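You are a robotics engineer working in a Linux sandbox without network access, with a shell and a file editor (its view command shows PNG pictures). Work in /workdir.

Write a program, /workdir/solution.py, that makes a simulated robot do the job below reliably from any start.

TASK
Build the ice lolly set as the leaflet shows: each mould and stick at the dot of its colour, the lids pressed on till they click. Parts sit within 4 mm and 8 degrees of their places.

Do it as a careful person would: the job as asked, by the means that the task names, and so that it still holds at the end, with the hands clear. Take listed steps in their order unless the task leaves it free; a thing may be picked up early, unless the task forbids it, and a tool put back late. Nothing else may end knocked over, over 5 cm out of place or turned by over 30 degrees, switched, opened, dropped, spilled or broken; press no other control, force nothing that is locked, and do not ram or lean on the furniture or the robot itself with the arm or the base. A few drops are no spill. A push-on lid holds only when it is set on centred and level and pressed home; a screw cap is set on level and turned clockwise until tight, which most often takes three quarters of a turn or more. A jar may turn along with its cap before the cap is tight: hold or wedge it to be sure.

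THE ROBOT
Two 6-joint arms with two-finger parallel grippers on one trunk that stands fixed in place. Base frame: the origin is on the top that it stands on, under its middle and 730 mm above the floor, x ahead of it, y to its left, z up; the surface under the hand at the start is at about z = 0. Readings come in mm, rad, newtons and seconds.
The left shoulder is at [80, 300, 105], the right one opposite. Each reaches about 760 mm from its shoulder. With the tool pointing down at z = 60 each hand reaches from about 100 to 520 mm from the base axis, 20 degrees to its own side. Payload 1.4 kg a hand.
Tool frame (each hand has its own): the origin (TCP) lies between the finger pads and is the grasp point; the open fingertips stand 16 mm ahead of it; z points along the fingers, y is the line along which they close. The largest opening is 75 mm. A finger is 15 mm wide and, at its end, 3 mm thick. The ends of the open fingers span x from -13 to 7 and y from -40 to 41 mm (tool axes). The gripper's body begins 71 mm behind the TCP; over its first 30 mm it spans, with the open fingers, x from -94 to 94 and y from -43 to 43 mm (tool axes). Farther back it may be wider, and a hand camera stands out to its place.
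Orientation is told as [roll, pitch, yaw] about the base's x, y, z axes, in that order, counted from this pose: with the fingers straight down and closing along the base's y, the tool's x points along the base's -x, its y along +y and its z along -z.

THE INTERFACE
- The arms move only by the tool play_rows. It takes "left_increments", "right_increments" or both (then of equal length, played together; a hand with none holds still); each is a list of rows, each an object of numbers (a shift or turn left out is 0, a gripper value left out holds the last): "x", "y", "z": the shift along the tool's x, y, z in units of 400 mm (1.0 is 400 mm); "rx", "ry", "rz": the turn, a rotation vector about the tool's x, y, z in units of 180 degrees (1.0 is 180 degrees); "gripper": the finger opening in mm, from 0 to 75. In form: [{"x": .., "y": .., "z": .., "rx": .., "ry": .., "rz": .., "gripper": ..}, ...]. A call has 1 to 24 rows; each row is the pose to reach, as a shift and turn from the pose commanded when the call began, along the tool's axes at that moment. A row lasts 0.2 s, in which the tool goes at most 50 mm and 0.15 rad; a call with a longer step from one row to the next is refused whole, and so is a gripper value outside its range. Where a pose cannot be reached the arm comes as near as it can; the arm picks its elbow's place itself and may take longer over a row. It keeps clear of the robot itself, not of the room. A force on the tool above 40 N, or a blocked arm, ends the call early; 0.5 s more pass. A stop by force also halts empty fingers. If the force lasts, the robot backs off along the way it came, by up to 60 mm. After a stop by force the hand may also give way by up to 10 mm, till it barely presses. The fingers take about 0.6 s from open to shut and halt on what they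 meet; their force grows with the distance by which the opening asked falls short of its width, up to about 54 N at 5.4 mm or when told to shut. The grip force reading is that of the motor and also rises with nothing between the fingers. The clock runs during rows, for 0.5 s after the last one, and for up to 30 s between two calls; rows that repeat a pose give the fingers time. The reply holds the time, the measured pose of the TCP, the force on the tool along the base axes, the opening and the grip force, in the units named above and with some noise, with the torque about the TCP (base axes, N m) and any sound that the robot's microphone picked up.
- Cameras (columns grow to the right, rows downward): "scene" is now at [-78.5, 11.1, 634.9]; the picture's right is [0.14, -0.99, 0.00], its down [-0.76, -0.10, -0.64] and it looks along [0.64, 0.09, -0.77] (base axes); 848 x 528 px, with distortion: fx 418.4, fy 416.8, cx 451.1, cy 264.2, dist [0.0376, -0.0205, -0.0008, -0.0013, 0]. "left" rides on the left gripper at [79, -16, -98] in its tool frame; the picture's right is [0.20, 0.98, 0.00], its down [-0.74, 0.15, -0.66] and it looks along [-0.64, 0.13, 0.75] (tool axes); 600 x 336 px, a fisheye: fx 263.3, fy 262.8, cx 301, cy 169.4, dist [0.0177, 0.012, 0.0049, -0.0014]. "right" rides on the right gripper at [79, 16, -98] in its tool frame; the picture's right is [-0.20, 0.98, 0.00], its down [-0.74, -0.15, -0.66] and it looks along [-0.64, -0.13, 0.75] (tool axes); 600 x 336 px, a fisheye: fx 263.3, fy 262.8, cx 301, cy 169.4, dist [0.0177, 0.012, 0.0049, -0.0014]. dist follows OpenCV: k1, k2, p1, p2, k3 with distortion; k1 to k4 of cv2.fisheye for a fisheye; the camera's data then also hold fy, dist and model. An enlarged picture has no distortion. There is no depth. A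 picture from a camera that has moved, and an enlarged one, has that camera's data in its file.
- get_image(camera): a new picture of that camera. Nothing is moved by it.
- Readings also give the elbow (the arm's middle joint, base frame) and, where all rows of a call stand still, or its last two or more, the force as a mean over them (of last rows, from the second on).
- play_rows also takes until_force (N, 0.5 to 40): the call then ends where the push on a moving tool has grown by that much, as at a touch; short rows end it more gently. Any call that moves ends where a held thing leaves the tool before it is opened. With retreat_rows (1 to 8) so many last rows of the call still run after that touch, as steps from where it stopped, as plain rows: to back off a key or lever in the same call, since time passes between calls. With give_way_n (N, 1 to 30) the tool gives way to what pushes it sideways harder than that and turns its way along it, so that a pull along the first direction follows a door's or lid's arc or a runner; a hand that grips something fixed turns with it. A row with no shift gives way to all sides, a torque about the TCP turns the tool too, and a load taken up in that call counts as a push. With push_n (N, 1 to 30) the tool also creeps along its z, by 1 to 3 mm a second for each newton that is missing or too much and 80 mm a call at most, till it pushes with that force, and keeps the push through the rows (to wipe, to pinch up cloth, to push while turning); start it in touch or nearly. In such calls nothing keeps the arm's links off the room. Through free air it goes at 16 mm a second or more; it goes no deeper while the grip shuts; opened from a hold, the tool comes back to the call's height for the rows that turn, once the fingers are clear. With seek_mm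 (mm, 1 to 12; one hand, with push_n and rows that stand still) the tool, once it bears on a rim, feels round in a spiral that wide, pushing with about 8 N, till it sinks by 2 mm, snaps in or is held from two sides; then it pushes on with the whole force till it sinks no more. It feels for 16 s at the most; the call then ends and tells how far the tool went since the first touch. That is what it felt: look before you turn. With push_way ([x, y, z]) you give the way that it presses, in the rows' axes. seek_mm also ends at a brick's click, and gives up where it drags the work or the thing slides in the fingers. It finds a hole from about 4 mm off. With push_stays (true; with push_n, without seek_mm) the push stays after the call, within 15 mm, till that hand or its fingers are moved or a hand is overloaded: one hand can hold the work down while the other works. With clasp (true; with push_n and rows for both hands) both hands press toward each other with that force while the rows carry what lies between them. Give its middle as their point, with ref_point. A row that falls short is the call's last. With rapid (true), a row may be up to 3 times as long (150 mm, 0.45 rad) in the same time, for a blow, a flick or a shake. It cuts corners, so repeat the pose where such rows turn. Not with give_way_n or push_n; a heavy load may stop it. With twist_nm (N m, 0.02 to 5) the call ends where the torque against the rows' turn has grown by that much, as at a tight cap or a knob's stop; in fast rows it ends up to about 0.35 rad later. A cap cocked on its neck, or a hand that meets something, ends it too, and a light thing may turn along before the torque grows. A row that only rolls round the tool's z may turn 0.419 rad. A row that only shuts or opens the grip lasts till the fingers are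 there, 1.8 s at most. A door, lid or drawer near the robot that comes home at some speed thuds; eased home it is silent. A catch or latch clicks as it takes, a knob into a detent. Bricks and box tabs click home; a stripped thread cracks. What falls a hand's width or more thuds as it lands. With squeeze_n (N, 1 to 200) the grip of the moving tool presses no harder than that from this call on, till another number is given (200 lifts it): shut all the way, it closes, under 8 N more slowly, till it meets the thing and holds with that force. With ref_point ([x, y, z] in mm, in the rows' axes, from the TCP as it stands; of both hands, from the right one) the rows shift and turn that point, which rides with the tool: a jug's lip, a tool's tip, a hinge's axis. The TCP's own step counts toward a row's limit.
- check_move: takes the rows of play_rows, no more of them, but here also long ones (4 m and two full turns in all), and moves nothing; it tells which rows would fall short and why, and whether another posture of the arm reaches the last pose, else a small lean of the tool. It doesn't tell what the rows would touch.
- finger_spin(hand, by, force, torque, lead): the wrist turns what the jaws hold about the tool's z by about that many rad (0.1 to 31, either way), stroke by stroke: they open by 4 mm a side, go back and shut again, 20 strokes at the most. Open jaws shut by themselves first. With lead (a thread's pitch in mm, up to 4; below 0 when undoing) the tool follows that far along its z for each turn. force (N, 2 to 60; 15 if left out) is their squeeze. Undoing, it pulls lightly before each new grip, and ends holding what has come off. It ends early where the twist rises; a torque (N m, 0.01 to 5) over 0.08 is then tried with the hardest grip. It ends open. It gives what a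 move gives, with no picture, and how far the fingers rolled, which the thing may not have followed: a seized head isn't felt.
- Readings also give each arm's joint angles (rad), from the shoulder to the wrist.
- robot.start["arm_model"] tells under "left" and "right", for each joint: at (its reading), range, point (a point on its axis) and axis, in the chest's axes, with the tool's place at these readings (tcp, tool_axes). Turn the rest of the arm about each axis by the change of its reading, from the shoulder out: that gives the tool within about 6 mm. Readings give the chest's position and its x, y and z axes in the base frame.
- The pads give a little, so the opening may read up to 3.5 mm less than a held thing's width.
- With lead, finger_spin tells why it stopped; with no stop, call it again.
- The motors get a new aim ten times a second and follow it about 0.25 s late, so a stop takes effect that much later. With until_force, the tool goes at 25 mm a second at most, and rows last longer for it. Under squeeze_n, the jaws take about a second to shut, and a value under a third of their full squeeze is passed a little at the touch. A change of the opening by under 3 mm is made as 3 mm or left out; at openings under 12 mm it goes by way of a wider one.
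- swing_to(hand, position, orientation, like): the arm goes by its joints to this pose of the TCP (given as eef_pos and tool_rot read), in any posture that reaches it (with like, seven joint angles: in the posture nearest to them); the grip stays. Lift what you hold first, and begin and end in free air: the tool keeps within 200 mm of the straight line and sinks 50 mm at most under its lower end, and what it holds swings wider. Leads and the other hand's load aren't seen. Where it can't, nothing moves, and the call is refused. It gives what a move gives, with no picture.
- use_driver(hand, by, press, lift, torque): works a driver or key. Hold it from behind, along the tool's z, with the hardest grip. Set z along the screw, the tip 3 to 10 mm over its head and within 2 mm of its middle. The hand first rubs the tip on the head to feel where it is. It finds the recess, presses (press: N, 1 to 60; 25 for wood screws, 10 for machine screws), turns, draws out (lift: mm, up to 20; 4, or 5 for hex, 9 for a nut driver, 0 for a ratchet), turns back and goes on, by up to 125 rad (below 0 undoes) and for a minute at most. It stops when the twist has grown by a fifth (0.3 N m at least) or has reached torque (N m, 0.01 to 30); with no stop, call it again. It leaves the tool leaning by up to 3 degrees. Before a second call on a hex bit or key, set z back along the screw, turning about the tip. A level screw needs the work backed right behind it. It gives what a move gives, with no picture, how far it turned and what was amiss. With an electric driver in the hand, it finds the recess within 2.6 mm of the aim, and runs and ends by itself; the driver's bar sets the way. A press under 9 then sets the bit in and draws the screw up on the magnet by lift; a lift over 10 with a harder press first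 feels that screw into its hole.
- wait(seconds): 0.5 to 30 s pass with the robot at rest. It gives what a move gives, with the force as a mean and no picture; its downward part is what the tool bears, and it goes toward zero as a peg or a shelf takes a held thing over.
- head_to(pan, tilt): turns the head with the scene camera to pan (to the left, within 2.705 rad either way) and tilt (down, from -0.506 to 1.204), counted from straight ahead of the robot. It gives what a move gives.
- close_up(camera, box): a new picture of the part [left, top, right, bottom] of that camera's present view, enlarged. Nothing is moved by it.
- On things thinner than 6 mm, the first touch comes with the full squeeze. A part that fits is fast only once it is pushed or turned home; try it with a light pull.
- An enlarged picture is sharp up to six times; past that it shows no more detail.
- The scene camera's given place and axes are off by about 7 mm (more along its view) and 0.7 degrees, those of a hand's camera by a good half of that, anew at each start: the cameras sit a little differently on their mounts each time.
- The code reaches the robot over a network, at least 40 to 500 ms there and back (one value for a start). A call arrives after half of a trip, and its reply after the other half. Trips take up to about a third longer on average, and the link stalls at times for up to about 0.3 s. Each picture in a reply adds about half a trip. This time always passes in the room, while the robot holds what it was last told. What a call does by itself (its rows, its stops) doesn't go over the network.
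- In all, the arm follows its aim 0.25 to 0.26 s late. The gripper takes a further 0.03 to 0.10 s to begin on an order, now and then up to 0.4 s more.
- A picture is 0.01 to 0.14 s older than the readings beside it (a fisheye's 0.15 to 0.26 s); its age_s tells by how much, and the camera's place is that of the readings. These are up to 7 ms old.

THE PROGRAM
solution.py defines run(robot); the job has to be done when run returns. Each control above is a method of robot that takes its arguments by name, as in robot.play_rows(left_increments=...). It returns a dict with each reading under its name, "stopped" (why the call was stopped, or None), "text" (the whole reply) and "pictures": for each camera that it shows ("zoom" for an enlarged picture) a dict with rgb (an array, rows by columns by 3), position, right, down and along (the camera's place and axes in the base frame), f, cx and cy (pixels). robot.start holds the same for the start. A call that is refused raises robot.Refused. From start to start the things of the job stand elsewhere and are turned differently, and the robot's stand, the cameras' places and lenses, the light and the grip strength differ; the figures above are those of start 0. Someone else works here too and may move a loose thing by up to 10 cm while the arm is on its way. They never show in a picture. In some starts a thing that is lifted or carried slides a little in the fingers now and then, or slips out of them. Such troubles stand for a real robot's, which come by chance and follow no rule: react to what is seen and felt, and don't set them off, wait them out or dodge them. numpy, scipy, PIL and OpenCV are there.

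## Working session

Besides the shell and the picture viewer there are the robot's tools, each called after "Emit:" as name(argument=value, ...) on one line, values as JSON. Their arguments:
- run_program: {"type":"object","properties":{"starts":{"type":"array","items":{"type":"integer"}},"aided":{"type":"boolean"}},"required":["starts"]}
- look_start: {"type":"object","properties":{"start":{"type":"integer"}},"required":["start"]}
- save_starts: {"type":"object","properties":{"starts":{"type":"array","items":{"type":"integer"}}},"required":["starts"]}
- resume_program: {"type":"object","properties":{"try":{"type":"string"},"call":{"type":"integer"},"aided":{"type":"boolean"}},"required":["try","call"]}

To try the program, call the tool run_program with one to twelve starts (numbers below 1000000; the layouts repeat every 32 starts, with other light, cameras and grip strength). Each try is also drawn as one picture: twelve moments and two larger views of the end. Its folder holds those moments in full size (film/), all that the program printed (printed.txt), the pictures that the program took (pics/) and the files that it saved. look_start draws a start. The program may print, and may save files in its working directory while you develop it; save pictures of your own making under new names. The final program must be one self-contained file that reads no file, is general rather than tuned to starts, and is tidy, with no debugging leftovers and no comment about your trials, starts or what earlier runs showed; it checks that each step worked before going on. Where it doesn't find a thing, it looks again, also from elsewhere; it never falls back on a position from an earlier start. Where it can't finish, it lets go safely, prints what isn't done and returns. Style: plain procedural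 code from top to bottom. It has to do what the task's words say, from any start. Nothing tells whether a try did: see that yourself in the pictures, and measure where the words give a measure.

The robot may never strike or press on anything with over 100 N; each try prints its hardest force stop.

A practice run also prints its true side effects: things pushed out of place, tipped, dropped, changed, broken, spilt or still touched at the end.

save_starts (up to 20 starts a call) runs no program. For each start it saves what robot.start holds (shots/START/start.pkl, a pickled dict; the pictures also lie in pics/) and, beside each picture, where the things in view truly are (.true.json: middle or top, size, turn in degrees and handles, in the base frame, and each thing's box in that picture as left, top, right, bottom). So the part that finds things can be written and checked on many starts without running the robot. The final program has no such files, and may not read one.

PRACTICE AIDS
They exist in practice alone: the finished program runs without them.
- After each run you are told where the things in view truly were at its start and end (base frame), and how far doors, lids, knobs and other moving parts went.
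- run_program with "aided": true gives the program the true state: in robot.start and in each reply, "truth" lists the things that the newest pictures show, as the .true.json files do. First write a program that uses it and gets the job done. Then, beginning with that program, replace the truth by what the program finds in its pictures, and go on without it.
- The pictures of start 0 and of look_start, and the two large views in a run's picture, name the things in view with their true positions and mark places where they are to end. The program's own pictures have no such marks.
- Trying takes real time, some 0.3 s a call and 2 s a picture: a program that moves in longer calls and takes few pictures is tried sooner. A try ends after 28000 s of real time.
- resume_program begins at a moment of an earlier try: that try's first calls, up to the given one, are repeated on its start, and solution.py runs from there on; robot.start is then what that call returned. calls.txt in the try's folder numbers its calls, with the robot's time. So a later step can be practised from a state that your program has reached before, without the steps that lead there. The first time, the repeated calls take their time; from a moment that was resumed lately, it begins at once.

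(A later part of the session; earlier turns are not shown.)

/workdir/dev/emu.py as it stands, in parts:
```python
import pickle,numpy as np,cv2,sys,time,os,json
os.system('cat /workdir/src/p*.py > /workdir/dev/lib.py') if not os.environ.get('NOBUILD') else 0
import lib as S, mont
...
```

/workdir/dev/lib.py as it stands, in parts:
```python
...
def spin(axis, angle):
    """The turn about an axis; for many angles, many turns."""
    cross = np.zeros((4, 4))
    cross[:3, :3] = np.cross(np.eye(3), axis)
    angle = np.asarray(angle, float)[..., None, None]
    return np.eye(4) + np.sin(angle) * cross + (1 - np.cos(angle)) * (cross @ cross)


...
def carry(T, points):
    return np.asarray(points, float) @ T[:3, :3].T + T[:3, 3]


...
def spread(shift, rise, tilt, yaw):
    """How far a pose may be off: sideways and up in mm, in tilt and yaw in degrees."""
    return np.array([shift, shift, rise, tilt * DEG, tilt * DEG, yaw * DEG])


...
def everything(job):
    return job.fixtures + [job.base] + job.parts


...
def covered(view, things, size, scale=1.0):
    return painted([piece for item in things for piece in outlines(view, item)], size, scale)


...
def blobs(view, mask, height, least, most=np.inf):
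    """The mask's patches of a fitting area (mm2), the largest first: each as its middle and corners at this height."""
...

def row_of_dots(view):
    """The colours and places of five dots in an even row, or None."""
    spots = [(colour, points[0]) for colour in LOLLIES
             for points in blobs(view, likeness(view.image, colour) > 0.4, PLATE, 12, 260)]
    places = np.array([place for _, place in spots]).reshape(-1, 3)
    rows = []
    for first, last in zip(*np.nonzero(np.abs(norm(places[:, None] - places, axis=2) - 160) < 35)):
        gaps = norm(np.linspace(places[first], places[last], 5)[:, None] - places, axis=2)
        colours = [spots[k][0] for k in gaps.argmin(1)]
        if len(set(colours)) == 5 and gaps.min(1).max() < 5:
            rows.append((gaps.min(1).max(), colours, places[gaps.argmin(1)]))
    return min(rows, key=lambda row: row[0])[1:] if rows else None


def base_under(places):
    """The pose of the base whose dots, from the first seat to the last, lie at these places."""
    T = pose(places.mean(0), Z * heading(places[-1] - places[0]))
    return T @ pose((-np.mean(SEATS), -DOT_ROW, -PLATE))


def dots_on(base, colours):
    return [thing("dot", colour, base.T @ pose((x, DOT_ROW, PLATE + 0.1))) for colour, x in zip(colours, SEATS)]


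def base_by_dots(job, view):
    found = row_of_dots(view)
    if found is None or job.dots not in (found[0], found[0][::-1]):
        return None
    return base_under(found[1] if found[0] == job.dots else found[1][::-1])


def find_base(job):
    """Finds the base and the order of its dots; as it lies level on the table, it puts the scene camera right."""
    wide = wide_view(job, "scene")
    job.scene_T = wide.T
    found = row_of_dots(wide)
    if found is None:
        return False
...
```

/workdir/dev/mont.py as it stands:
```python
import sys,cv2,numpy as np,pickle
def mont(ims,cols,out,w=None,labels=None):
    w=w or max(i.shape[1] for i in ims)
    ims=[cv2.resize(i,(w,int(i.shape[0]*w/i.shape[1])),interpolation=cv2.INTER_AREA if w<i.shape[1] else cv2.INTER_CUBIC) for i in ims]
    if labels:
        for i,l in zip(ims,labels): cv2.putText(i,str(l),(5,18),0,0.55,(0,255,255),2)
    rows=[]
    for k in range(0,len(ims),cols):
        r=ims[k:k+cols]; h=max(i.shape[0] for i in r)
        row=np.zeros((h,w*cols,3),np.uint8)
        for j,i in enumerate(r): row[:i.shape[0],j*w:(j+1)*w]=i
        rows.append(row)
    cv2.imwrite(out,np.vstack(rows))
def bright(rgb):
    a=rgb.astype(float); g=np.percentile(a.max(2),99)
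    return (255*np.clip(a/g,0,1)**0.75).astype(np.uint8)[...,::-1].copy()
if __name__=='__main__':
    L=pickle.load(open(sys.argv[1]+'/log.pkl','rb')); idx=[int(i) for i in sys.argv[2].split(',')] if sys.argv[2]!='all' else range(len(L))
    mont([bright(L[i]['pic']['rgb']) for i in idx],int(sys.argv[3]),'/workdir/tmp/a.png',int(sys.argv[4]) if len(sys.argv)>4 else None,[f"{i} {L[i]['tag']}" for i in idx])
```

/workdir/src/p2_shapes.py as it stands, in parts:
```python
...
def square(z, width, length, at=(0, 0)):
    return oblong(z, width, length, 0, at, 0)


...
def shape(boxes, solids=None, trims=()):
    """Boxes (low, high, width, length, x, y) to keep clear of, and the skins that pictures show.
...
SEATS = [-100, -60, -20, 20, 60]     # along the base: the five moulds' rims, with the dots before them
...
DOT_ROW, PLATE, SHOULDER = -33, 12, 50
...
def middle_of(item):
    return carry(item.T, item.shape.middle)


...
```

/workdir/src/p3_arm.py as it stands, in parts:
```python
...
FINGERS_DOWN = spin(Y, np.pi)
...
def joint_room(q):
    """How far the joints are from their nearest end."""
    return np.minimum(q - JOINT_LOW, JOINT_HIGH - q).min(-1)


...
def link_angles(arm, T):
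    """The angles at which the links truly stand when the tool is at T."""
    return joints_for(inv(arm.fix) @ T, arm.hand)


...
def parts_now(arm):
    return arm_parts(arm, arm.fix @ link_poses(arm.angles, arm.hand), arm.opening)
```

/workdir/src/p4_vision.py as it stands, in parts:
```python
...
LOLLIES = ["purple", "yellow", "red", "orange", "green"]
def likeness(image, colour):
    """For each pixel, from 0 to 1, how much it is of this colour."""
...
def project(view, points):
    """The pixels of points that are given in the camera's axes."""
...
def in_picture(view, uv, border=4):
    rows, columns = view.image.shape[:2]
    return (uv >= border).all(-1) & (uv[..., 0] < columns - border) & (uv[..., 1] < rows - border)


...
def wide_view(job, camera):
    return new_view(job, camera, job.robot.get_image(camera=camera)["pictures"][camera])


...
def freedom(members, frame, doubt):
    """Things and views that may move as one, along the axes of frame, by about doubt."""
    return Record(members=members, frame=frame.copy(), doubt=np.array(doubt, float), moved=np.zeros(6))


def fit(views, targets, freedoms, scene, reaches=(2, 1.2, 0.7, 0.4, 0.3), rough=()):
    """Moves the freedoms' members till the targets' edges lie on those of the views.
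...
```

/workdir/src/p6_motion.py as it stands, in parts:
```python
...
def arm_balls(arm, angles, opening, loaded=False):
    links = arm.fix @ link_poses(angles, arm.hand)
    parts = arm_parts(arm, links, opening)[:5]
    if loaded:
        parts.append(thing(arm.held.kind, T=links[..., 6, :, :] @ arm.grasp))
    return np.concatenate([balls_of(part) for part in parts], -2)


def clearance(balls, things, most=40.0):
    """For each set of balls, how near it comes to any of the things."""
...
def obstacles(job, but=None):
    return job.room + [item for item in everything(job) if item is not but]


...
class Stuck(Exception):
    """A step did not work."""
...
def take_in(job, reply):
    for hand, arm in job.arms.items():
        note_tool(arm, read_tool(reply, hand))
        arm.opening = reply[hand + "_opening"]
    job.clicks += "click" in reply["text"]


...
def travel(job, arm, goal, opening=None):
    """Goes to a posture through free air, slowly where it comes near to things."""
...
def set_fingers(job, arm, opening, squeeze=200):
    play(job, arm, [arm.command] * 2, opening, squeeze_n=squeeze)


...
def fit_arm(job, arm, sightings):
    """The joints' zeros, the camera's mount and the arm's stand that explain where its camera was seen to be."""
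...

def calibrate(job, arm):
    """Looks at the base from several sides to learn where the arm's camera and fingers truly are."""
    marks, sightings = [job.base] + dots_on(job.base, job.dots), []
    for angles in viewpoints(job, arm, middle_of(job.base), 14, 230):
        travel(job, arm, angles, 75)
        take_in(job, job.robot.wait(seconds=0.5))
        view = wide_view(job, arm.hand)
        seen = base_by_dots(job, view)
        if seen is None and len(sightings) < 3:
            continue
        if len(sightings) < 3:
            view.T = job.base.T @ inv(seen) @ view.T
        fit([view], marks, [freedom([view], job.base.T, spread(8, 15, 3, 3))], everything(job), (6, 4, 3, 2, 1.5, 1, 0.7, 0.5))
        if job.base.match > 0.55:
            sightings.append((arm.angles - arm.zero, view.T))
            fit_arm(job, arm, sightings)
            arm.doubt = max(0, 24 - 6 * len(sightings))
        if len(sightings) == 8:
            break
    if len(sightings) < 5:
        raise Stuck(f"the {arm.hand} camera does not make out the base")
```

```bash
    fit(views, targets, freedoms + [freedom(riders, arm.T, doubt), freedom(views[1:], arm.T, spread(0.5, 0.5, 0.02, 0.02))],
        everything(job), (3, 2, 1.2, 0.7, 0.4, 0.3), rough)
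    T = views[0].T @ inv(arm.mount)
    arm.fix, arm.T = T @ inv(arm.T) @ arm.fix, T
    if arm.held is not None:
        arm.grasp = inv(T) @ arm.held.T
    return views


def plain_to_see(item):
    return item.match > 0.55 and item.seen > 0.8 * item.shape.radius


def forget(job, item):
    job.parts = [other for other in job.parts if other is not item]


def around(item, margin):
    return corners_of(item) + margin * unit(corners_of(item) - middle_of(item))


def see_held(job, arm):
    """Finds how the part lies in the fingers, also where it has turned or slid."""
    item, expected = arm.held, arm.grasp
    views = look(job, arm, around(item, 12), [item], [slip_of(arm, 1.5)], (5, 3))
    if item.match < 0.75:
        trials = [(item.support, item.match, item.seen, item.T)]
        for x, z, turn in [(0, 0, 20), (0, 0, -20), (0, 0, 45), (0, 0, -45), (10, 0, 0), (-10, 0, 0), (0, 10, 0), (0, 0, 0)]:
            item.T = arm.T @ pose((x, 0, z), Y * turn * DEG) @ expected
            fit(views, [item], [slip_of(arm, 4)], everything(job), (2, 1.2, 0.7, 0.4, 0.3), (10, 7, 5, 3))
            trials.append((item.support, item.match, item.seen, item.T))
        _, item.match, item.seen, item.T = max(trials, key=lambda trial: trial[0])
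        arm.grasp = inv(arm.T) @ item.T
    if not plain_to_see(item):
        arm.grasp = expected
        raise Stuck(f"the {item.colour} {item.kind} does not show in the fingers")


def grip(job, arm, item, tool, width):
    """Shuts the fingers on the item, which comes into line with them, and checks that they hold it."""
    set_fingers(job, arm, 0, 45)
    if not width - 5 < arm.opening < width + 3 or arm.opening < 1:
        set_fingers(job, arm, width + SPARE)
        raise Stuck(f"the fingers missed the {item.colour} {item.kind}")
    off = offset(arm.T, item.T @ tool @ inv(arm.T)) * (1, 0, 1, 0, 1, 0)
    arm.held, arm.width, arm.grasp, item.sunk = item, width, pose(off[:3], off[3:]) @ inv(tool), -1


def let_go(job, arm):
    set_fingers(job, arm, arm.width + 9)
    arm.held = None


def pick(job, arm, item, tool, width, skew):
    opening, expected = min(75, width + (SPARE if skew is UPRIGHT else SPARE + 14)), item.T
    travel(job, arm, link_angles(arm, raised(item.T @ tool @ skew, STANDOFF)), opening)
    settle(job, arm, raised(item.T @ tool @ skew, STANDOFF - 8), 3, 2)
    look(job, arm, around(item, 12), [item], [play_of(item, 6, 1, 2.5, 6)], (6, 4))
    if not plain_to_see(item):
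        forget(job, item)
        raise Stuck(f"the {item.colour} {item.kind} is not where it was")
    if not alike_poses(item.kind, item.T, expected, 9, 12 * DEG):
        raise Stuck(f"the {item.colour} {item.kind} has moved")
    T = item.T @ tool @ skew
    settle(job, arm, raised(T, 24), 1.5, 3)
    settle(job, arm, raised(T, 4), 2, 1)
    if norm(settle(job, arm, T, 0.8, 3)) > 5:
        raise Stuck(f"something is in the way of the {item.colour} {item.kind}")
    lift = lift_for(job, item)
    grip(job, arm, item, tool, width)
    reach(job, arm, raised(arm.T, lift + 4), 7)
    check_hold(arm)
    see_held(job, arm)


def hand_over(job, giver, T, tool, width):
    """The other hand takes the part, held up at the pose T, with this grip."""
    item, taker = giver.held, other_arm(job, giver)
    travel(job, giver, link_angles(giver, T @ inv(giver.grasp)))
    see_held(job, giver)
    travel(job, taker, link_angles(taker, item.T @ tool @ pose(-Z * STANDOFF)), width + SPARE)
    look(job, taker, around(item, 12), [item], [play_of(item, 2, 2, 2, 2)], (4,))
    giver.grasp = inv(giver.T) @ item.T
    check_hold(giver)
    if not plain_to_see(item):
        raise Stuck(f"the {taker.hand} camera does not make out the {item.colour} {item.kind}")
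    settle(job, taker, item.T @ tool @ pose(-Z * 22), 1.5, 3)
    if norm(settle(job, taker, item.T @ tool, 0.8, 3)) > 4:
        raise Stuck("the hands are in each other's way")
    grip(job, taker, item, tool, width)
    let_go(job, giver)
    reach(job, giver, giver.T @ pose(-Z * STANDOFF))
    check_hold(taker)
    park(job, giver)
    see_held(job, taker)


def find_stand(job):
    """Finds the base anew, with all that stands on it; says whether it has moved."""
    stand, before = stand_of(job), job.base.T
    T = base_by_dots(job, wide_view(job, "scene"))
    if T is not None and gap_between(T, before)[0] > 4:
        for item in stand:
            item.T = T @ inv(before) @ item.T
    view = close_view(job, "scene", around(job.base, 25))
    fit([view], [job.base] + dots_on(job.base, []), [freedom(stand, job.base.T, spread(8, 0.01, 0.002, 3))], everything(job),
        (4, 3, 2, 1.2, 0.7, 0.4, 0.3))
    if job.base.match < 0.4:
        raise Stuck("the base is not to be seen")
    return norm(corners_of(job.base) - carry(before, job.base.shape.corners), axis=1).max() > 2


def aim(job, arm, x, rough=()):
    """Looks at the held part and its seat together. Gives the tool's pose for the part to be home."""
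    item = arm.held
    hosts = hosts_of(job, item.kind, x)
    mouth = carry(drawn_pose(job, item.kind, x), square(KINDS[item.kind].depth - 12, 70, 70))
    marks = {id(mark): mark for mark in [item, job.base] + hosts + seated(job, "deck")}
    freedoms = [slip_of(arm, 0.5), freedom(stand_of(job), job.base.T, spread(1, 0.02, 0.01, 0.3))]
    freedoms += [play_of(host, 0.7, 0.2, 0.7, 0.7) for host in hosts]
    look(job, arm, np.vstack([around(item, 6), mouth]), list(marks.values()), freedoms, rough)
    if not plain_to_see(item):
        see_held(job, arm)
    if not all(plain_to_see(host) or host.seen < host.shape.radius for host in hosts or [job.base]):
        raise Stuck(f"the seat of the {item.colour} {item.kind} is not as it was")
    goals = seat_pose(job, item.kind, x) @ KINDS[item.kind].same
    return min(goals, key=lambda goal: gap_between(goal, item.T)[1]) @ inv(arm.grasp)


def press(job, arm, force):
    """Pushes straight down with about this force, by commanding the soft joints beyond where they stand."""
    start, links = arm.q, arm.fix @ link_poses(arm.angles, arm.hand)
    point = arm.T[:3, 3] if arm.held is None else middle_of(arm.held)
    bent = np.clip(start + joint_torques(links, point, -Z * force) / STIFFNESS, JOINT_LOW, JOINT_HIGH)
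    play(job, arm, list(between(arm, [arm.command, bent], 7)[1:]))
    play(job, arm, list(between(arm, [arm.command, arm.q], 15)[1:]))


def insert(job, arm, x):
    """Lines the part up over its seat and lowers it in. Says whether it went home."""
    kind = arm.held.kind
    depth = KINDS[kind].depth
    for _ in range(3):
        home = aim(job, arm, x)
        moved = (arm.T @ arm.grasp - raised(home, depth + 4) @ arm.grasp)[:3, 3]
        settle(job, arm, raised(home, depth + 4), 0.45, 5)
        if norm(moved * (1, 1, 0.3)) < 2.5:
            break
    settle(job, arm, raised(home, depth), 0.6, 2)
    for left in sorted({max(depth - 14, 0), min(depth - 14, 10) * (depth > 30), 0}, reverse=True):
        if settle(job, arm, raised(home, left - 1.5), 1.2, 3)[2] < (-9 if kind == "lid" else -5):
            reach(job, arm, raised(home, depth + 8))
            return False
    if kind == "lid":
        clicks = job.clicks
        for force in (18, 30, 38):
            if job.clicks == clicks:
                press(job, arm, force)
        return job.clicks > clicks
    return True


def in_place(job, item, x):
    T = drawn_pose(job, item.kind, x)
    level = abs(middle_of(item)[2] - carry(T, item.shape.middle)[2]) < 2
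    return plain_to_see(item) and level and alike_poses(item.kind, item.T, T, 3.2, (12 if item.kind == "filler" else 6) * DEG)


def place(job, arm, x):
    item = arm.held
    depth = KINDS[item.kind].depth
    costs, goals = seat_costs(job, arm, item, x, inv(arm.grasp)[None], np.array([arm.width]))
    if not np.isfinite(costs[0]):
        raise Stuck(f"the {item.colour} {item.kind} lies badly in the fingers")
    travel(job, arm, link_angles(arm, raised(goals[0] @ inv(arm.grasp), depth + 20)))
    find_stand(job)
    settle(job, arm, raised(aim(job, arm, x, (4,)), depth + 6), 1.5, 2)
    if not any(insert(job, arm, x) for _ in range(3)):
        raise Stuck(f"the {item.colour} {item.kind} does not go in")
    let_go(job, arm)
    reach(job, arm, raised(arm.T, STANDOFF))
    look(job, arm, around(item, 25), [item] + (hosts_of(job, item.kind, x) or [job.base]), [play_of(item, 2.5, 2.5, 3, 3)])
    if not in_place(job, item, x):
        raise Stuck(f"the {item.colour} {item.kind} is not in its place")
    item.seat = x


def put_down(job, arm):
    """Sets the held part on a free spot of the table, in a way that it can rest."""
    item, count = arm.held, 2500
    rests = [rest @ same for rest in KINDS[item.kind].rests for same in KINDS[item.kind].same]
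    rests = np.array([resting(item.kind, None, rest, 0, np.zeros(3)).T for rest in rests])
    poses = spin(Z, job.random.uniform(-np.pi, np.pi, count)) @ rests[job.random.integers(len(rests), size=count)]
    poses[:, :2, 3] += job.random.uniform((160, -300), (480, 300), (count, 2))
    free = clearance(balls_of(thing(item.kind, T=poses)), [other for other in obstacles(job, item) if other.kind != "table"])
    poses = poses[free > 15]
    costs = awkwardness(arm, poses @ inv(arm.grasp), np.full(len(poses), arm.width + 9), STANDOFF, obstacles(job, item))
    if np.isfinite(costs).any():
        T = poses[(costs - free[free > 15] / 20).argmin()] @ inv(arm.grasp)
        travel(job, arm, link_angles(arm, raised(T, STANDOFF)))
        settle(job, arm, raised(T, 6), 2, 2)
        settle(job, arm, raised(T, -2), 1, 3)
    let_go(job, arm)
    reach(job, arm, raised(arm.T, STANDOFF))
    forget(job, item)


# ---------------------------------------------------------------- the job

def empty_seats(job):
    """The seats that are still empty in the first unfinished step, each as kind, colour and place along the base."""
    row = list(zip(job.dots, SEATS))[::-1]
    steps = {"frame": [("blue", x) for x in SOCKETS], "deck": [("blue", 0)], "mould": row,
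             "lid": [("white", x) for _, x in row], "stick": row, "filler": [("pink", FILLER_SEAT)]}
    for kind, seats in steps.items():
        empty = [(kind, colour, x) for colour, x in seats if not seated(job, kind, x)]
        if empty:
            return empty
    return []


def free_hands(job):
    """After a step that failed: puts down what the hands hold and parks the arms."""
    for arm in job.arms.values():
        if arm.held is not None and arm.opening < min(arm.width / 2, arm.width - 3):
            forget(job, arm.held)
            arm.held = None
        if clearance(arm_balls(arm, arm.angles, arm.opening, arm.held is not None), obstacles(job, arm.held)) < 10:
            reach(job, arm, raised(arm.T, 30))
    for arm in job.arms.values():
        if arm.held is not None:
            put_down(job, arm)
        park(job, arm)


def prepare(robot):
    job = Record(robot=robot, arms={hand: new_arm(robot.start, hand) for hand in SIDE}, white={}, lenses={},
                 scene_fix=np.eye(4), parts=[], fixtures=[], room=[thing("table", T=UPRIGHT), thing("trunk", T=UPRIGHT)],
                 base=None, dots=None, clicks=0, failures=0, random=np.random.default_rng(0))
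    take_in(job, robot.head_to(pan=0, tilt=0.9))
    for arm in job.arms.values():
        play(job, arm, between(arm, [arm.command, PARKED], 33)[1:])
    if not find_base(job):
        raise Stuck("the base is not to be seen")
    view = wide_view(job, "scene")
    find_room(job, view)
    survey(job, "scene")
    find_trays(job, view)
    for arm in job.arms.values():
        calibrate(job, arm)
        park(job, arm)
    return job


def fill_a_seat(job):
    if any(missing(job, colour) for colour in WANTED):
        survey(job, "scene")
    plan = choose(job, empty_seats(job))
    arm = plan.arm
    park(job, other_arm(job, arm))
    pick(job, arm, plan.item, *plan.grips[0], plan.skew)
    if plan.meeting is not None:
        hand_over(job, arm, plan.meeting, *plan.grips[1])
        arm = other_arm(job, arm)
    place(job, arm, plan.x)


def build(job):
    while empty_seats(job) and job.failures < 4:
        try:
            fill_a_seat(job)
            job.failures = 0
        except Stuck as why:
            print("Trying again:", why)
            job.failures += 1
            free_hands(job)
    for arm in job.arms.values():
        park(job, arm)


def run(robot):
    build(prepare(robot))
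EOF
cat > ../dev/debug.py <<'EOF'


# ======== development hooks
import pickle as _pk, os as _os, time as _tm, copy as _cp, traceback as _tb, json as _js
np.set_printoptions(precision=1, suppress=True, linewidth=200)
_CFG = _js.load(open('/workdir/dev/cfg.json'))
_LOG = open('log.txt', 'w', buffering=1)
_G = Record(n=0, t=0, job=None, t0=_tm.time(), k=0)
def _p(*a): print(f'[{_G.n} {_G.t:.0f}s {_tm.time()-_G.t0:.0f}r]', *a, file=_LOG)
class _Robot:
    def __init__(s, r): s.r = r; s.start = r.start; s.Refused = r.Refused
    def __getattr__(s, name):
        f = getattr(s.r, name)
        def call(**k):
            out = f(**k); _G.n += 1; _G.t = out.get('t', _G.t); _G.last = out
            if name == 'play_rows':
                extra = [l for l in out['text'].split('\n') if not l.startswith(('left_', 'right_', 't:', 'chest', 'head'))]
                if _CFG.get('text') or any(w in out['text'] for w in ('sound', 'short', 'click', 'thud', 'stop')): _p('   text', extra)
            return out
        return call
def _say(t): return f"{t.colour} {t.kind} {middle_of(t)} yaw {np.degrees(heading(t.T[:3,1]))-90:.1f} tilt {np.degrees(np.arccos(np.clip(t.T[2,2],-1,1))):.1f} m {getattr(t,'match',0):.2f}/{getattr(t,'seen',0):.0f}"
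def _six(v): return np.r_[v[:3], np.degrees(v[3:])]
def _overlay(view, things, scene):
    im = (255 * np.clip(view.image / np.percentile(view.image, 99.5), 0, 1) ** .75).astype(np.uint8)[..., ::-1].copy()
    for t in things:
        for u, v in edge_points(view, t, scene, 6).uv: cv2.circle(im, (int(u * 16), int(v * 16)), 13, (255, 0, 255) if t.colour != 'purple' else (0, 255, 0), -1, cv2.LINE_AA, 4)
    return cv2.resize(im, (im.shape[1] * 500 // im.shape[0], 500), interpolation=cv2.INTER_AREA)
def _shot(views, things, scene, tag):
    _os.makedirs('dbg', exist_ok=True)
    cv2.imwrite(f'dbg/{_G.n:04d}_{tag}.jpg', np.hstack([_overlay(v, things, scene) for v in views]), [1, 88])
def _wrap(name):
    def deco(new):
        old = globals()[name]; globals()[name] = lambda *a, **k: new(old, *a, **k)
    return deco
def _slim(v):
    v = _cp.copy(v); v.image = np.float16(v.image); return v
@_wrap('look')
def _(old, job, arm, points, targets, freedoms, *a):
    T0, g0 = arm.T, arm.grasp
    views = old(job, arm, points, targets, freedoms, *a)
    who = _tb.extract_stack()[-3].name
    _p('  look', who, 'hand', _six(offset(pose(T0[:3, 3]), arm.T @ inv(T0))), '|', *[_six(f.moved) for f in freedoms], '|', *[f'{t.kind} {t.match:.2f}/{t.seen:.0f}' for t in targets])
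    _shot(views, targets, everything(job), who)
    if _CFG.get('keep'): _pk.dump(([_slim(v) for v in views], targets, everything(job), arm), open(f'dbg/{_G.n:04d}.pkl', 'wb'))
    return views
@_wrap('fit_arm')
def _(old, job, arm, s):
    before = _six(offset(job.base.T, s[-1][1] @ inv(arm.T @ arm.mount))); old(job, arm, s)
    _p('  cal', arm.hand, len(s), f'm {job.base.match:.2f} pred', before, 'after', _six(offset(job.base.T, s[-1][1] @ inv(arm.T @ arm.mount))))
@_wrap('calibrate')
def _(old, job, arm):
    old(job, arm); _p('calibrated', arm.hand, 'zero', np.degrees(arm.zero), 'mount', _six(offset(np.eye(4), inv(arm.told_mount) @ arm.mount)), 'stand', _six(offset(job.base.T, arm.stand)))
@_wrap('settle')
def _(old, job, arm, T, *a):
    n = _G.n; left = old(job, arm, T, *a)
    _p('    settle', a, 'x', _G.n - n, f'z {T[2,3]:.1f} left', left, f'{np.degrees(gap_between(arm.T,T)[1]):.1f}deg F', np.array(_G.last[arm.hand + '_force'])); return left
@_wrap('route')
def _(old, job, arm, *a):
    way, gaps = old(job, arm, *a); _p('    route', arm.hand, len(way), f'gaps {gaps[0]:.0f} {gaps.min():.0f} {gaps[-1]:.0f}', way[-1]); return way, gaps
@_wrap('set_fingers')
def _(old, job, arm, *a):
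    old(job, arm, *a); _p('    fingers', a, arm.opening, _G.last[arm.hand + '_grip_force'])
@_wrap('press')
def _(old, job, arm, f):
    z = arm.T[:3, 3].copy(); old(job, arm, f); _p('    press', f, 'moved', arm.T[:3, 3] - z, 'clicks', job.clicks)
@_wrap('survey')
def _(old, job, *a):
    n = len(job.parts); old(job, *a)
    _p('survey', a, 'missing', [(c, missing(job, c)) for c in WANTED if missing(job, c)])
    for t in job.parts[n:]: _p('   ', _say(t))
@_wrap('choose')
def _(old, job, seats):
    plan = old(job, seats); T = plan.item.T @ plan.grips[0][0]
    _p('PLAN', _say(plan.item), 'x', plan.x, plan.arm.hand, f'cost {plan.cost:.1f} skew {plan.skew is not UPRIGHT} tilt {np.degrees(np.arccos(-T[2,2])):.0f}', [(w, t[:3, 3], t[:3, 2]) for t, w in plan.grips], 'meet' if plan.meeting is not None else '')
    return plan
@_wrap('place')
def _(old, job, arm, x):
    item = arm.held
    try: old(job, arm, x)
    finally: _p('PLACED' if item.seat is not None else 'FAILED', _say(item), 'off', carry(inv(drawn_pose(job, item.kind, x)), middle_of(item)) - item.shape.middle)
@_wrap('free_hands')
def _(old, job):
    _p('STUCK', _tb.format_exc().strip().split('\n')[-1]); old(job)
def _save(job, name):
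    j = _cp.copy(job); j.robot = None; j.lenses = {c: Record(lens=v.lens, image=np.broadcast_to(np.uint8(0), v.image.shape).astype(bool)[..., :1]) for c, v in job.lenses.items()}
    _pk.dump(j, open(name, 'wb'))
@_wrap('fill_a_seat')
def _(old, job):
    _G.job = job; _save(job, f'job_{_G.n}.pkl')
    if empty_seats(job)[0][0] == _CFG.get('until') or _G.k >= _CFG.get('seats', 99): raise SystemError('done')
    _G.k += 1; old(job)
def _load(name):
    job = _pk.load(open(name, 'rb'))
    for t in job.room + everything(job): t.shape = SHAPES[t.kind]
    return job
_run = run
def run(robot):
    robot = _Robot(robot)
    try:
        if _CFG.get('resume'):
            job = _load(_CFG['resume']); job.robot = robot; _G.n = int(_CFG['resume'].split('_')[-1][:-4]); build(job)
        else: _run(robot)
    except SystemError: pass
    finally:
        _p('END', _tb.format_exc()[-1500:])
        if _G.job: print('seated', sum(t.seat is not None for t in _G.job.parts), 'calls', _G.n, f'real {_tm.time()-_G.t0:.0f}')
EOF
cat > ../dev/b.sh <<'EOF'
#!/bin/bash
cd /workdir; echo "${1:-{\}}" > dev/cfg.json; cat src/p*.py dev/debug.py > solution.py; python3 -m pyflakes solution.py 2>/dev/null | grep -v "redefinition" | head; python3 -c "import ast;ast.parse(open('solution.py').read())"; cat dev/cfg.json
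EOF
chmod +x ../dev/b.sh; sed -i "s/'post'/'trunk'/g" ../dev/emu.py; ../dev/b.sh '{"until":"mould","keep":1}'; grep -n "ball_gaps" *.py
```

```text
{"until":"mould","keep":1}
```

Emit:
run_program(starts=[0])

```text
start 0: the program crashed; ended at 62 s after 46 calls; force stops 0; side effects: none; picture: runs/014_start0/film.png
truly, at the start (base frame, mm): lolly stand base middle [322.0, 51.0, 13.0], turned -81.0 degrees; end frame middle [370.0, -266.0, 43.0], turned 0.0 degrees; end frame middle [435.0, -266.0, 43.0], turned 0.0 degrees; mould deck middle [340.0, -170.0, 24.0], turned 0.0 degrees; lolly mould middle [379.0, 516.0, 38.0], turned 46.0 degrees; lolly stick middle [393.0, 344.0, 58.0], turned 0.0 degrees; lolly mould middle [540.0, 356.0, 11.0], turned 164.0 degrees; lolly stick middle [287.0, 344.0, 58.0], turned 0.0 degrees; lolly mould middle [295.0, 473.0, 38.0], turned -112.0 degrees; lolly stick middle [449.0, 344.0, 58.0], turned 0.0 degrees; lolly mould middle [394.0, 418.0, 47.0], turned 0.0 degrees; lolly stick middle [341.0, 344.0, 58.0], turned 0.0 degrees; lolly mould middle [208.0, 483.0, 38.0], turned -105.0 degrees; lolly stick middle [233.0, 344.0, 58.0], turned 0.0 degrees; lolly filler middle [392.0, -364.0, 32.0], turned -83.0 degrees; drip lid middle [286.0, 266.0, 17.0], turned 0.0 degrees
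truly, at the end (base frame, mm): lolly stand base middle [322.0, 51.0, 13.0], turned -81.0 degrees; end frame middle [370.0, -266.0, 43.0], turned 0.0 degrees; end frame middle [435.0, -266.0, 43.0], turned 0.0 degrees; mould deck middle [340.0, -170.0, 24.0], turned 0.0 degrees; lolly mould middle [379.0, 516.0, 38.0], turned 46.0 degrees; lolly stick middle [393.0, 344.0, 58.0], turned 0.0 degrees; lolly mould middle [540.0, 356.0, 11.0], turned 164.0 degrees; lolly stick middle [287.0, 344.0, 58.0], turned 0.0 degrees; lolly mould middle [295.0, 473.0, 38.0], turned -112.0 degrees; lolly stick middle [449.0, 344.0, 58.0], turned 0.0 degrees; lolly mould middle [394.0, 418.0, 47.0], turned 0.0 degrees; lolly stick middle [341.0, 344.0, 58.0], turned 0.0 degrees; lolly mould middle [208.0, 483.0, 38.0], turned -105.0 degrees; lolly stick middle [233.0, 344.0, 58.0], turned 0.0 degrees; lolly filler middle [392.0, -364.0, 32.0], turned -83.0 degrees; drip lid middle [286.0, 266.0, 17.0], turned 0.0 degrees
Traceback (most recent call last):
  File "solution.py", line 1747, in run
    else: _run(robot)
          ~~~~^^^^^^^
  File "solution.py", line 1645, in run
    build(prepare(robot))
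          ~~~~~~~^^^^^^^
  File "solution.py", line 1613, in prepare
    calibrate(job, arm)
    ~~~~~~~~~^^^^^^^^^^
  File "solution.py", line 1678, in <lambda>
    old = globals()[name]; globals()[name] = lambda *a, **k: new(old, *a, **k)
                                                             ~~~^^^^^^^^^^^^^^
  File "solution.py", line 1697, in _
    old(job, arm); _p('calibrated', arm.hand, 'zero', np.degrees(arm.zero), 'mount', _six(offset(np.eye(4), inv(arm.told_mount) @ arm.mount)), 'stand', _six(offset(job.base.T, arm.stand)))
    ~~~^^^^^^^^^^
  File "solution.py", line 1170, in calibrate
    raise Stuck(f"the {arm.hand} camera does not make out the base")
<run_path>.Stuck: the left camera does not make out the base
```

```bash
cd /workdir/runs/014_start0; cat log.txt | head -60; ls pics | tr '\n' ' '; cd ../../dev; python3 -c "
import mont,cv2,glob
f=sorted(glob.glob('../runs/014_start0/pics/*left.png'))[1:]
mont.mont([mont.bright(cv2.imread(x)[...,::-1]) for x in f],3,'../tmp/a.png',600,[x[-12:] for x in f])"
```

```text
[19 7s 23r] survey ('scene',) missing []
[19 7s 23r]     blue deck [ 356.9 -175.9    6. ] yaw 0.5 tilt 1.3 m 0.87/1415
[19 7s 23r]     blue frame [ 382.  -270.3   34.2] yaw 0.7 tilt 0.6 m 0.94/138
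[19 7s 23r]     blue frame [ 447.9 -270.1   34.3] yaw 1.1 tilt 0.9 m 0.98/141
[19 7s 23r]     purple mould [210.3 482.3  37.6] yaw 75.9 tilt 0.3 m 0.70/192
[19 7s 23r]     purple stick [240.1 348.1  49.1] yaw -181.3 tilt 1.8 m 0.88/142
[19 7s 23r]     yellow mould [404.3 424.4  37.6] yaw 0.2 tilt 0.4 m 0.92/176
[19 7s 23r]     yellow stick [349.4 348.3  49.1] yaw -181.7 tilt 2.2 m 0.95/124
[19 7s 23r]     red mould [297.7 472.9  37.6] yaw 68.3 tilt 0.5 m 0.84/187
[19 7s 23r]     red stick [458.9 348.6  49.1] yaw -1.9 tilt 2.8 m 0.91/149
[19 7s 23r]     orange mould [542.  356.3  11.1] yaw -16.2 tilt 85.6 m 1.00/209
[19 7s 23r]     orange stick [294.9 348.3  49.1] yaw -2.0 tilt 1.8 m 0.88/153
[19 7s 23r]     green mould [382.1 516.2  37.7] yaw 45.6 tilt 0.8 m 1.00/203
[19 7s 23r]     green stick [402.5 348.4  49.1] yaw -1.7 tilt 0.8 m 0.94/149
[19 7s 23r]     pink filler [ 397.  -364.2   32. ] yaw 0.0 tilt 0.2 m 0.85/212
[19 7s 23r]     white lid [239.7 269.1   7.5] yaw 0.1 tilt 0.2 m 1.00/160
[19 7s 23r]     white lid [294.6 269.3   7.5] yaw 0.1 tilt 0.1 m 1.00/155
[19 7s 23r]     white lid [349.4 269.5   7.5] yaw 0.2 tilt 0.1 m 1.00/149
[19 7s 23r]     white lid [404.1 269.7   7.5] yaw 0.2 tilt 0.2 m 1.00/146
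[19 7s 23r]     white lid [461.  250.6   7.5] yaw 62.9 tilt 0.1 m 1.00/139
[19 7s 24r]     route left 46 gaps 50 35 35 [-0.8  0.2  1.8  0.9 -0.4  1.4]
[22 26s 26r]     route left 59 gaps 39 26 26 [-0.9  0.2  1.9  1.3  0.3 -0.2]
[25 32s 29r]   cal left 1 m 1.00 pred [ 3.   6.9  5.9  2.3 -0.8  0.8] after [-0. -0. -0.  0. -0.  0.]
[25 32s 29r]     route left 30 gaps 43 27 38 [-0.6 -0.1  2.1  1.  -0.5  0.3]
[28 37s 32r]     route left 39 gaps 38 33 46 [-0.9  0.   2.1  0.5 -0.1  1.9]
[31 42s 35r]     route left 38 gaps 48 29 44 [-1.   0.2  1.8  1.2 -0.1  0.7]
[34 48s 37r]     route left 21 gaps 46 39 46 [-0.8  0.   2.1  0.8 -0.4  1.1]
[37 52s 39r]     route left 10 gaps 44 44 62 [-0.9  0.3  1.6  1.1 -0.3  1.4]
[40 55s 41r]     route left 12 gaps 62 62 62 [-0.7  0.2  1.8  1.2 -0.5  0.8]
[43 58s 43r]     route left 9 gaps 62 58 58 [-0.8 -0.   2.1  0.8 -0.4  1.2]
[46 62s 45r] END Traceback (most recent call last):
  File "solution.py", line 1747, in run
    else: _run(robot)
          ~~~~^^^^^^^
  File "solution.py", line 1645, in run
    build(prepare(robot))
          ~~~~~~~^^^^^^^
  File "solution.py", line 1613, in prepare
    calibrate(job, arm)
    ~~~~~~~~~^^^^^^^^^^
  File "solution.py", line 1678, in <lambda>
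    old = globals()[name]; globals()[name] = lambda *a, **k: new(old, *a, **k)
                                                             ~~~^^^^^^^^^^^^^^
  File "solution.py", line 1697, in _
    old(job, arm); _p('calibrated', arm.hand, 'zero', np.degrees(arm.zero), 'mount', _six(offset(np.eye(4), inv(arm.told_mount) @ arm.mount)), 'stand', _six(offset(job.base.T, arm.stand)))
    ~~~^^^^^^^^^^
  File "solution.py", line 1170, in calibrate
    raise Stuck(f"the {arm.hand} camera does not make out the base")
<run_path>.Stuck: the left camera does not make out the base

000_left.json 000_left.png 000_right.json 000_right.png 000_scene.json 000_scene.png 005_scene.json 005_scene.png 006_zoom.json 006_zoom.png 007_scene.json 007_scene.png 008_scene.json 008_scene.png 009_zoom.json 009_zoom.png 010_zoom.json 010_zoom.png 011_zoom.json 011_zoom.png 012_zoom.json 012_zoom.png 013_zoom.json 013_zoom.png 014_zoom.json 014_zoom.png 016_zoom.json 016_zoom.png 017_zoom.json 017_zoom.png 018_zoom.json 018_zoom.png 019_zoom.json 019_zoom.png 020_zoom.json 020_zoom.png 021_zoom.json 021_zoom.png 025_left.json 025_left.png 029_left.json 029_left.png 033_left.json 033_left.png 037_left.json 037_left.png 041_left.json 041_left.png 044_left.json 044_left.png 048_left.json 048_left.png 051_left.json 051_left.png 055_left.json 055_left.png 
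```

View /workdir/tmp/a.png

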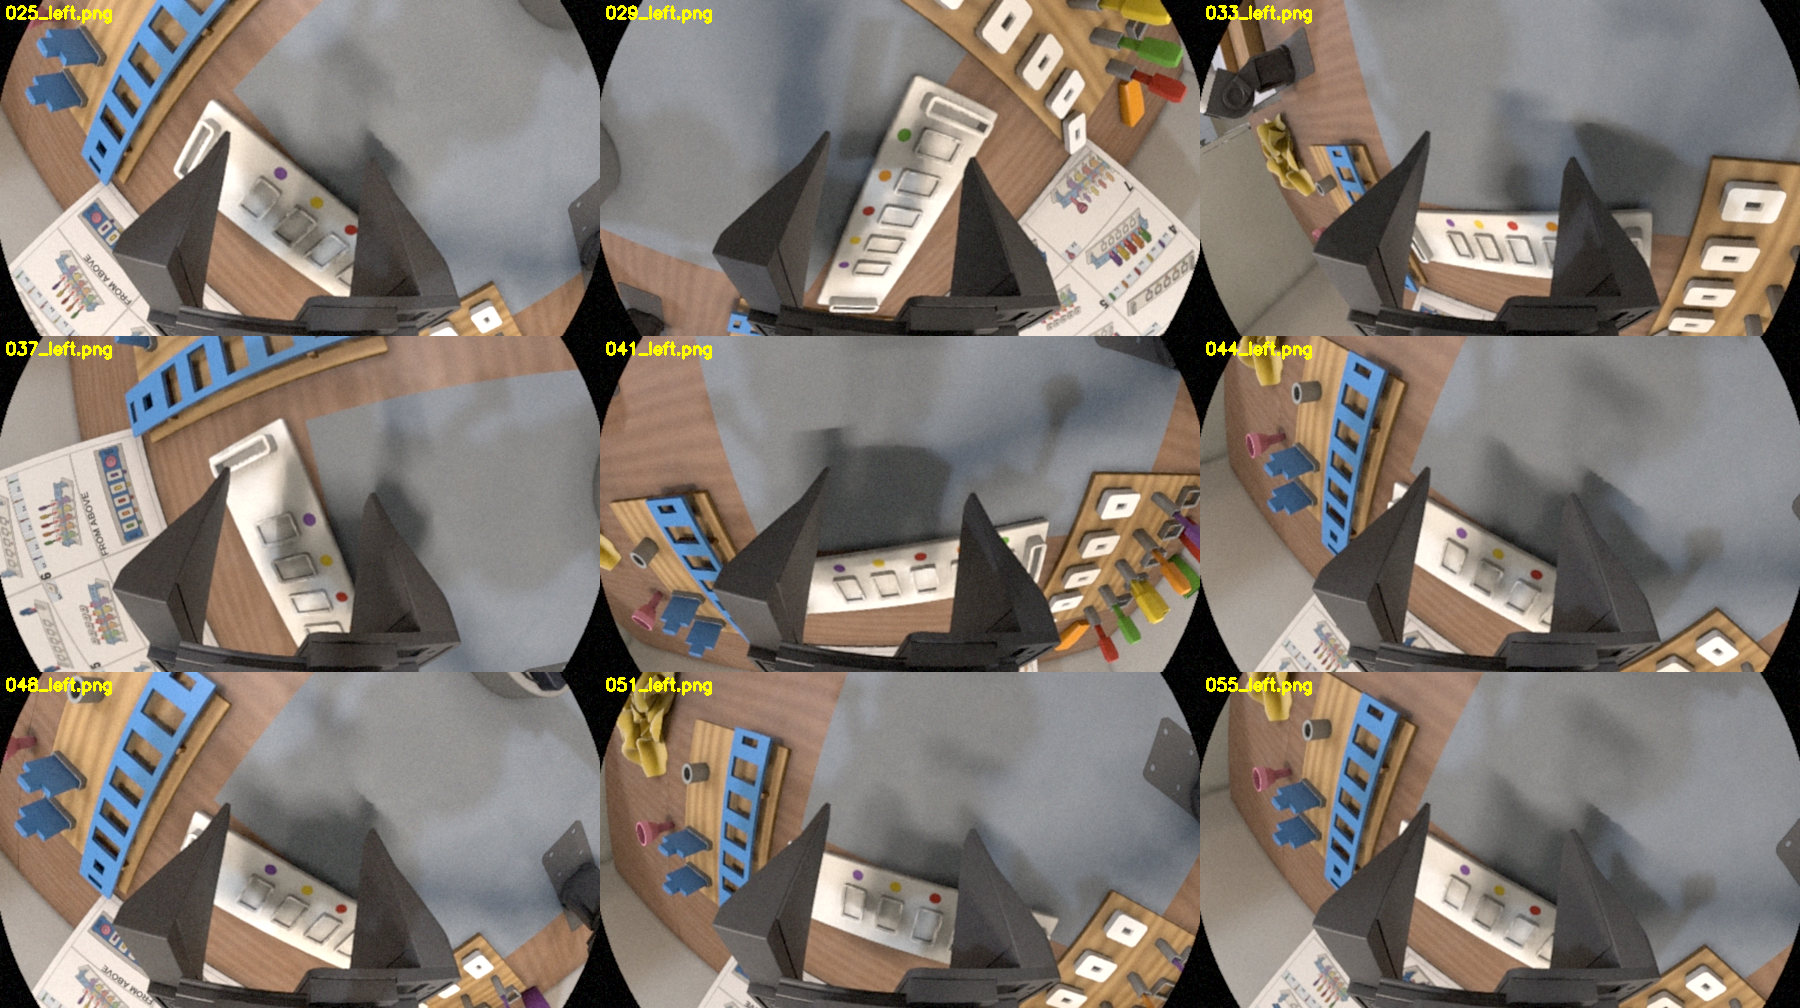

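```bash
cd /workdir/src
cat > ../dev/ed.py <<'EOF'
import glob,re
def rep(old,new,count=1):
    hits=[f for f in sorted(glob.glob('/workdir/src/p*.py'))+['/workdir/dev/debug.py'] if old in open(f).read()]
    assert len(hits)==1,(old[:60],hits)
    s=open(hits[0]).read(); assert count!=1 or s.count(old)==1,(old[:60],s.count(old))
    open(hits[0],'w').write(s.replace(old,new))
def fn(text):
    """replace the top-level function named in the LAST def of text by text"""
    name=re.findall(r'^def (\w+)\(',text,re.M)[-1]
    for f in sorted(glob.glob('/workdir/src/p*.py')):
        s=open(f).read(); m=re.search(r'^def '+name+r'\(.*?(?=^\S|\Z)',s,re.M|re.S)
        if m:
            open(f,'w').write(s[:m.start()]+text.strip('\n')+'\n\n\n'+s[m.end():]); return
    raise KeyError(name)
def drop(name):
    for f in sorted(glob.glob('/workdir/src/p*.py')):
        s=open(f).read(); m=re.search(r'^def '+name+r'\(.*?(?=^\S|\Z)',s,re.M|re.S)
        if m: open(f,'w').write(s[:m.start()]+s[m.end():]); return
    raise KeyError(name)
EOF
cd ../dev; python3 - <<'EOF'
from ed import *
rep('''def row_of_dots(view):
    """The colours and places of five dots in an even row, or None."""
    spots = [(colour, points[0]) for colour in LOLLIES
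             for points in blobs(view, likeness(view.image, colour) > 0.4, PLATE, 12, 260)]
''','''def dots_in(view):
    return [(colour, points[0]) for colour in LOLLIES
            for points in blobs(view, likeness(view.image, colour) > 0.4, PLATE, 12, 260)]


def row_of_dots(view):
    """The colours and places of five dots in an even row, or None."""
    spots = dots_in(view)
''')
fn('''
def base_by_dots(job, view):
    """The pose of the base by three or more of its dots, or None."""
    spots = [(job.dots.index(colour), place) for colour, place in dots_in(view)]
    trials = []
    for a, first in spots:
        for b, last in spots:
            if b - a >= 2 and abs(norm(last - first) / (SEATS[b] - SEATS[a]) - 1) < 0.25:
                row = first + np.outer(np.arange(5) - a, last - first) / (b - a)
                found = {k for k, place in spots if norm(row[k] - place) < 4}
                trials += [(len(found) - norm(row[2] - middle_of(job.base)) / 150, row)] * (len(found) >= 3)
    return base_under(max(trials, key=lambda trial: trial[0])[1]) if trials else None
''')
fn('''
def viewpoints(job, arm, points, count):
    """Postures, unlike one another, from which the hand's camera sees most of the points past the fingers."""
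    yaw, tilt, swing, across, down, far = job.random.uniform((-2.4, -0.4, -0.5, -0.6, -0.45, 170),
                                                             (2.4, 0.6, 0.5, 0.6, 0.4, 340), (20000, 6)).T
    tools = spin(Z, yaw) @ spin(Y, -tilt) @ spin(X, swing) @ FINGERS_DOWN
    cameras = tools @ arm.mount @ spin(Y, across) @ spin(X, -down)
    tools[:, :3, 3] = points.mean(0) - cameras[:, :3, 3] - far[:, None] * cameras[:, :3, 2]
    angles = link_angles(arm, tools)
    view = wide_view(job, arm.hand)
    uv = project(view, (inv(tools @ arm.mount) @ np.c_[points, np.ones(len(points))].T)[:, :3].transpose(0, 2, 1))
    fingers = cv2.dilate(covered(view, parts_now(arm)[:3], view.image.shape[:2]), np.ones((15, 15)))
    shown = in_picture(view, uv, 25) & (np.abs(uv[..., 0] - view.lens["cx"]) < 230)
    shown[shown] = fingers[tuple(np.int32(uv[shown]).T[::-1])] == 0
    angles = angles[(joint_room(angles) > 0.12) & (np.abs(angles[:, 4]) < 0.7) & (shown.mean(1) > 0.85)][:500]
    angles = angles[clearance(arm_balls(arm, angles, arm.opening), obstacles(job), 80) > 50]
    chosen = [np.median(angles, 0)] if len(angles) else []
    for _ in range(min(count, len(angles))):
        apart = norm((angles[:, None] - chosen) * (3, 2, 2, 1.5, 1.5, 1), axis=2).min(1)
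        chosen.append(angles[apart.argmin() if len(chosen) == 1 else apart.argmax()])
    return chosen[1:]
''')
fn('''
def calibrate(job, arm):
    """Looks at the base from several sides to learn where the arm's camera and fingers truly are."""
    dots, sightings = dots_on(job.base, job.dots), []
    points = np.vstack([carry(job.base.T, square(PLATE, 270, 70))] + [dot.T[:3, 3] for dot in dots])
    set_fingers(job, arm, 15)
    for angles in viewpoints(job, arm, points, 14):
        travel(job, arm, angles)
        take_in(job, job.robot.wait(seconds=0.5))
        view = wide_view(job, arm.hand)
        seen = base_by_dots(job, view)
        if seen is None:
            continue
        view.T = job.base.T @ inv(seen) @ view.T
        fit([view], [job.base] + dots, [freedom([view], job.base.T, spread(8, 15, 3, 3))], everything(job),
            (6, 4, 3, 2, 1.5, 1, 0.7, 0.5))
        if job.base.match > 0.55:
            sightings.append((arm.angles - arm.zero, view.T))
            fit_arm(job, arm, sightings)
            arm.doubt = max(0, 24 - 6 * len(sightings))
        if len(sightings) == 8:
            break
    if len(sightings) < 5:
        raise Stuck(f"the {arm.hand} camera does not make out the base")
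''')
rep("    except SystemError: pass\n","    except SystemError: pass\n    except Exception: print(_tb.format_exc()[-700:])\n")
EOF
./b.sh '{"until":"mould","keep":1}'; tail -3 ../runs/014_start0/calls.txt
```

```text
{"until":"mould","keep":1}
44 60.2 s play_rows
45 61.5 s wait
46 61.8 s get_image
```

Emit:
run_program(starts=[0])

```text
start 0: the program ran to its end; ended at 310 s after 219 calls; force stops 0; side effects: none; picture: runs/015_start0/film.png
truly, at the start (base frame, mm): lolly stand base middle [322.0, 51.0, 13.0], turned -81.0 degrees; end frame middle [370.0, -266.0, 43.0], turned 0.0 degrees; end frame middle [435.0, -266.0, 43.0], turned 0.0 degrees; mould deck middle [340.0, -170.0, 24.0], turned 0.0 degrees; lolly mould middle [379.0, 516.0, 38.0], turned 46.0 degrees; lolly stick middle [393.0, 344.0, 58.0], turned 0.0 degrees; lolly mould middle [540.0, 356.0, 11.0], turned 164.0 degrees; lolly stick middle [287.0, 344.0, 58.0], turned 0.0 degrees; lolly mould middle [295.0, 473.0, 38.0], turned -112.0 degrees; lolly stick middle [449.0, 344.0, 58.0], turned 0.0 degrees; lolly mould middle [394.0, 418.0, 47.0], turned 0.0 degrees; lolly stick middle [341.0, 344.0, 58.0], turned 0.0 degrees; lolly mould middle [208.0, 483.0, 38.0], turned -105.0 degrees; lolly stick middle [233.0, 344.0, 58.0], turned 0.0 degrees; lolly filler middle [392.0, -364.0, 32.0], turned -83.0 degrees; drip lid middle [286.0, 266.0, 17.0], turned 0.0 degrees
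truly, at the end (base frame, mm): lolly stand base middle [322.0, 51.0, 13.0], turned -81.0 degrees; end frame middle [342.0, -79.0, 46.0], turned 99.0 degrees; end frame middle [301.0, 182.0, 46.0], turned 99.0 degrees; mould deck middle [322.0, 51.0, 65.0], turned -81.0 degrees; lolly mould middle [379.0, 516.0, 38.0], turned 46.0 degrees; lolly stick middle [393.0, 344.0, 58.0], turned 0.0 degrees; lolly mould middle [540.0, 356.0, 11.0], turned 164.0 degrees; lolly stick middle [287.0, 344.0, 58.0], turned 0.0 degrees; lolly mould middle [295.0, 473.0, 38.0], turned -112.0 degrees; lolly stick middle [449.0, 344.0, 58.0], turned 0.0 degrees; lolly mould middle [394.0, 418.0, 47.0], turned 0.0 degrees; lolly stick middle [341.0, 344.0, 58.0], turned 0.0 degrees; lolly mould middle [208.0, 483.0, 38.0], turned -105.0 degrees; lolly stick middle [233.0, 344.0, 58.0], turned 0.0 degrees; lolly filler middle [392.0, -364.0, 32.0], turned -83.0 degrees; drip lid middle [286.0, 266.0, 17.0], turned 0.0 degrees
Trying again: the blue frame lies badly in the fingers
seated 3 calls 219 real 203
```

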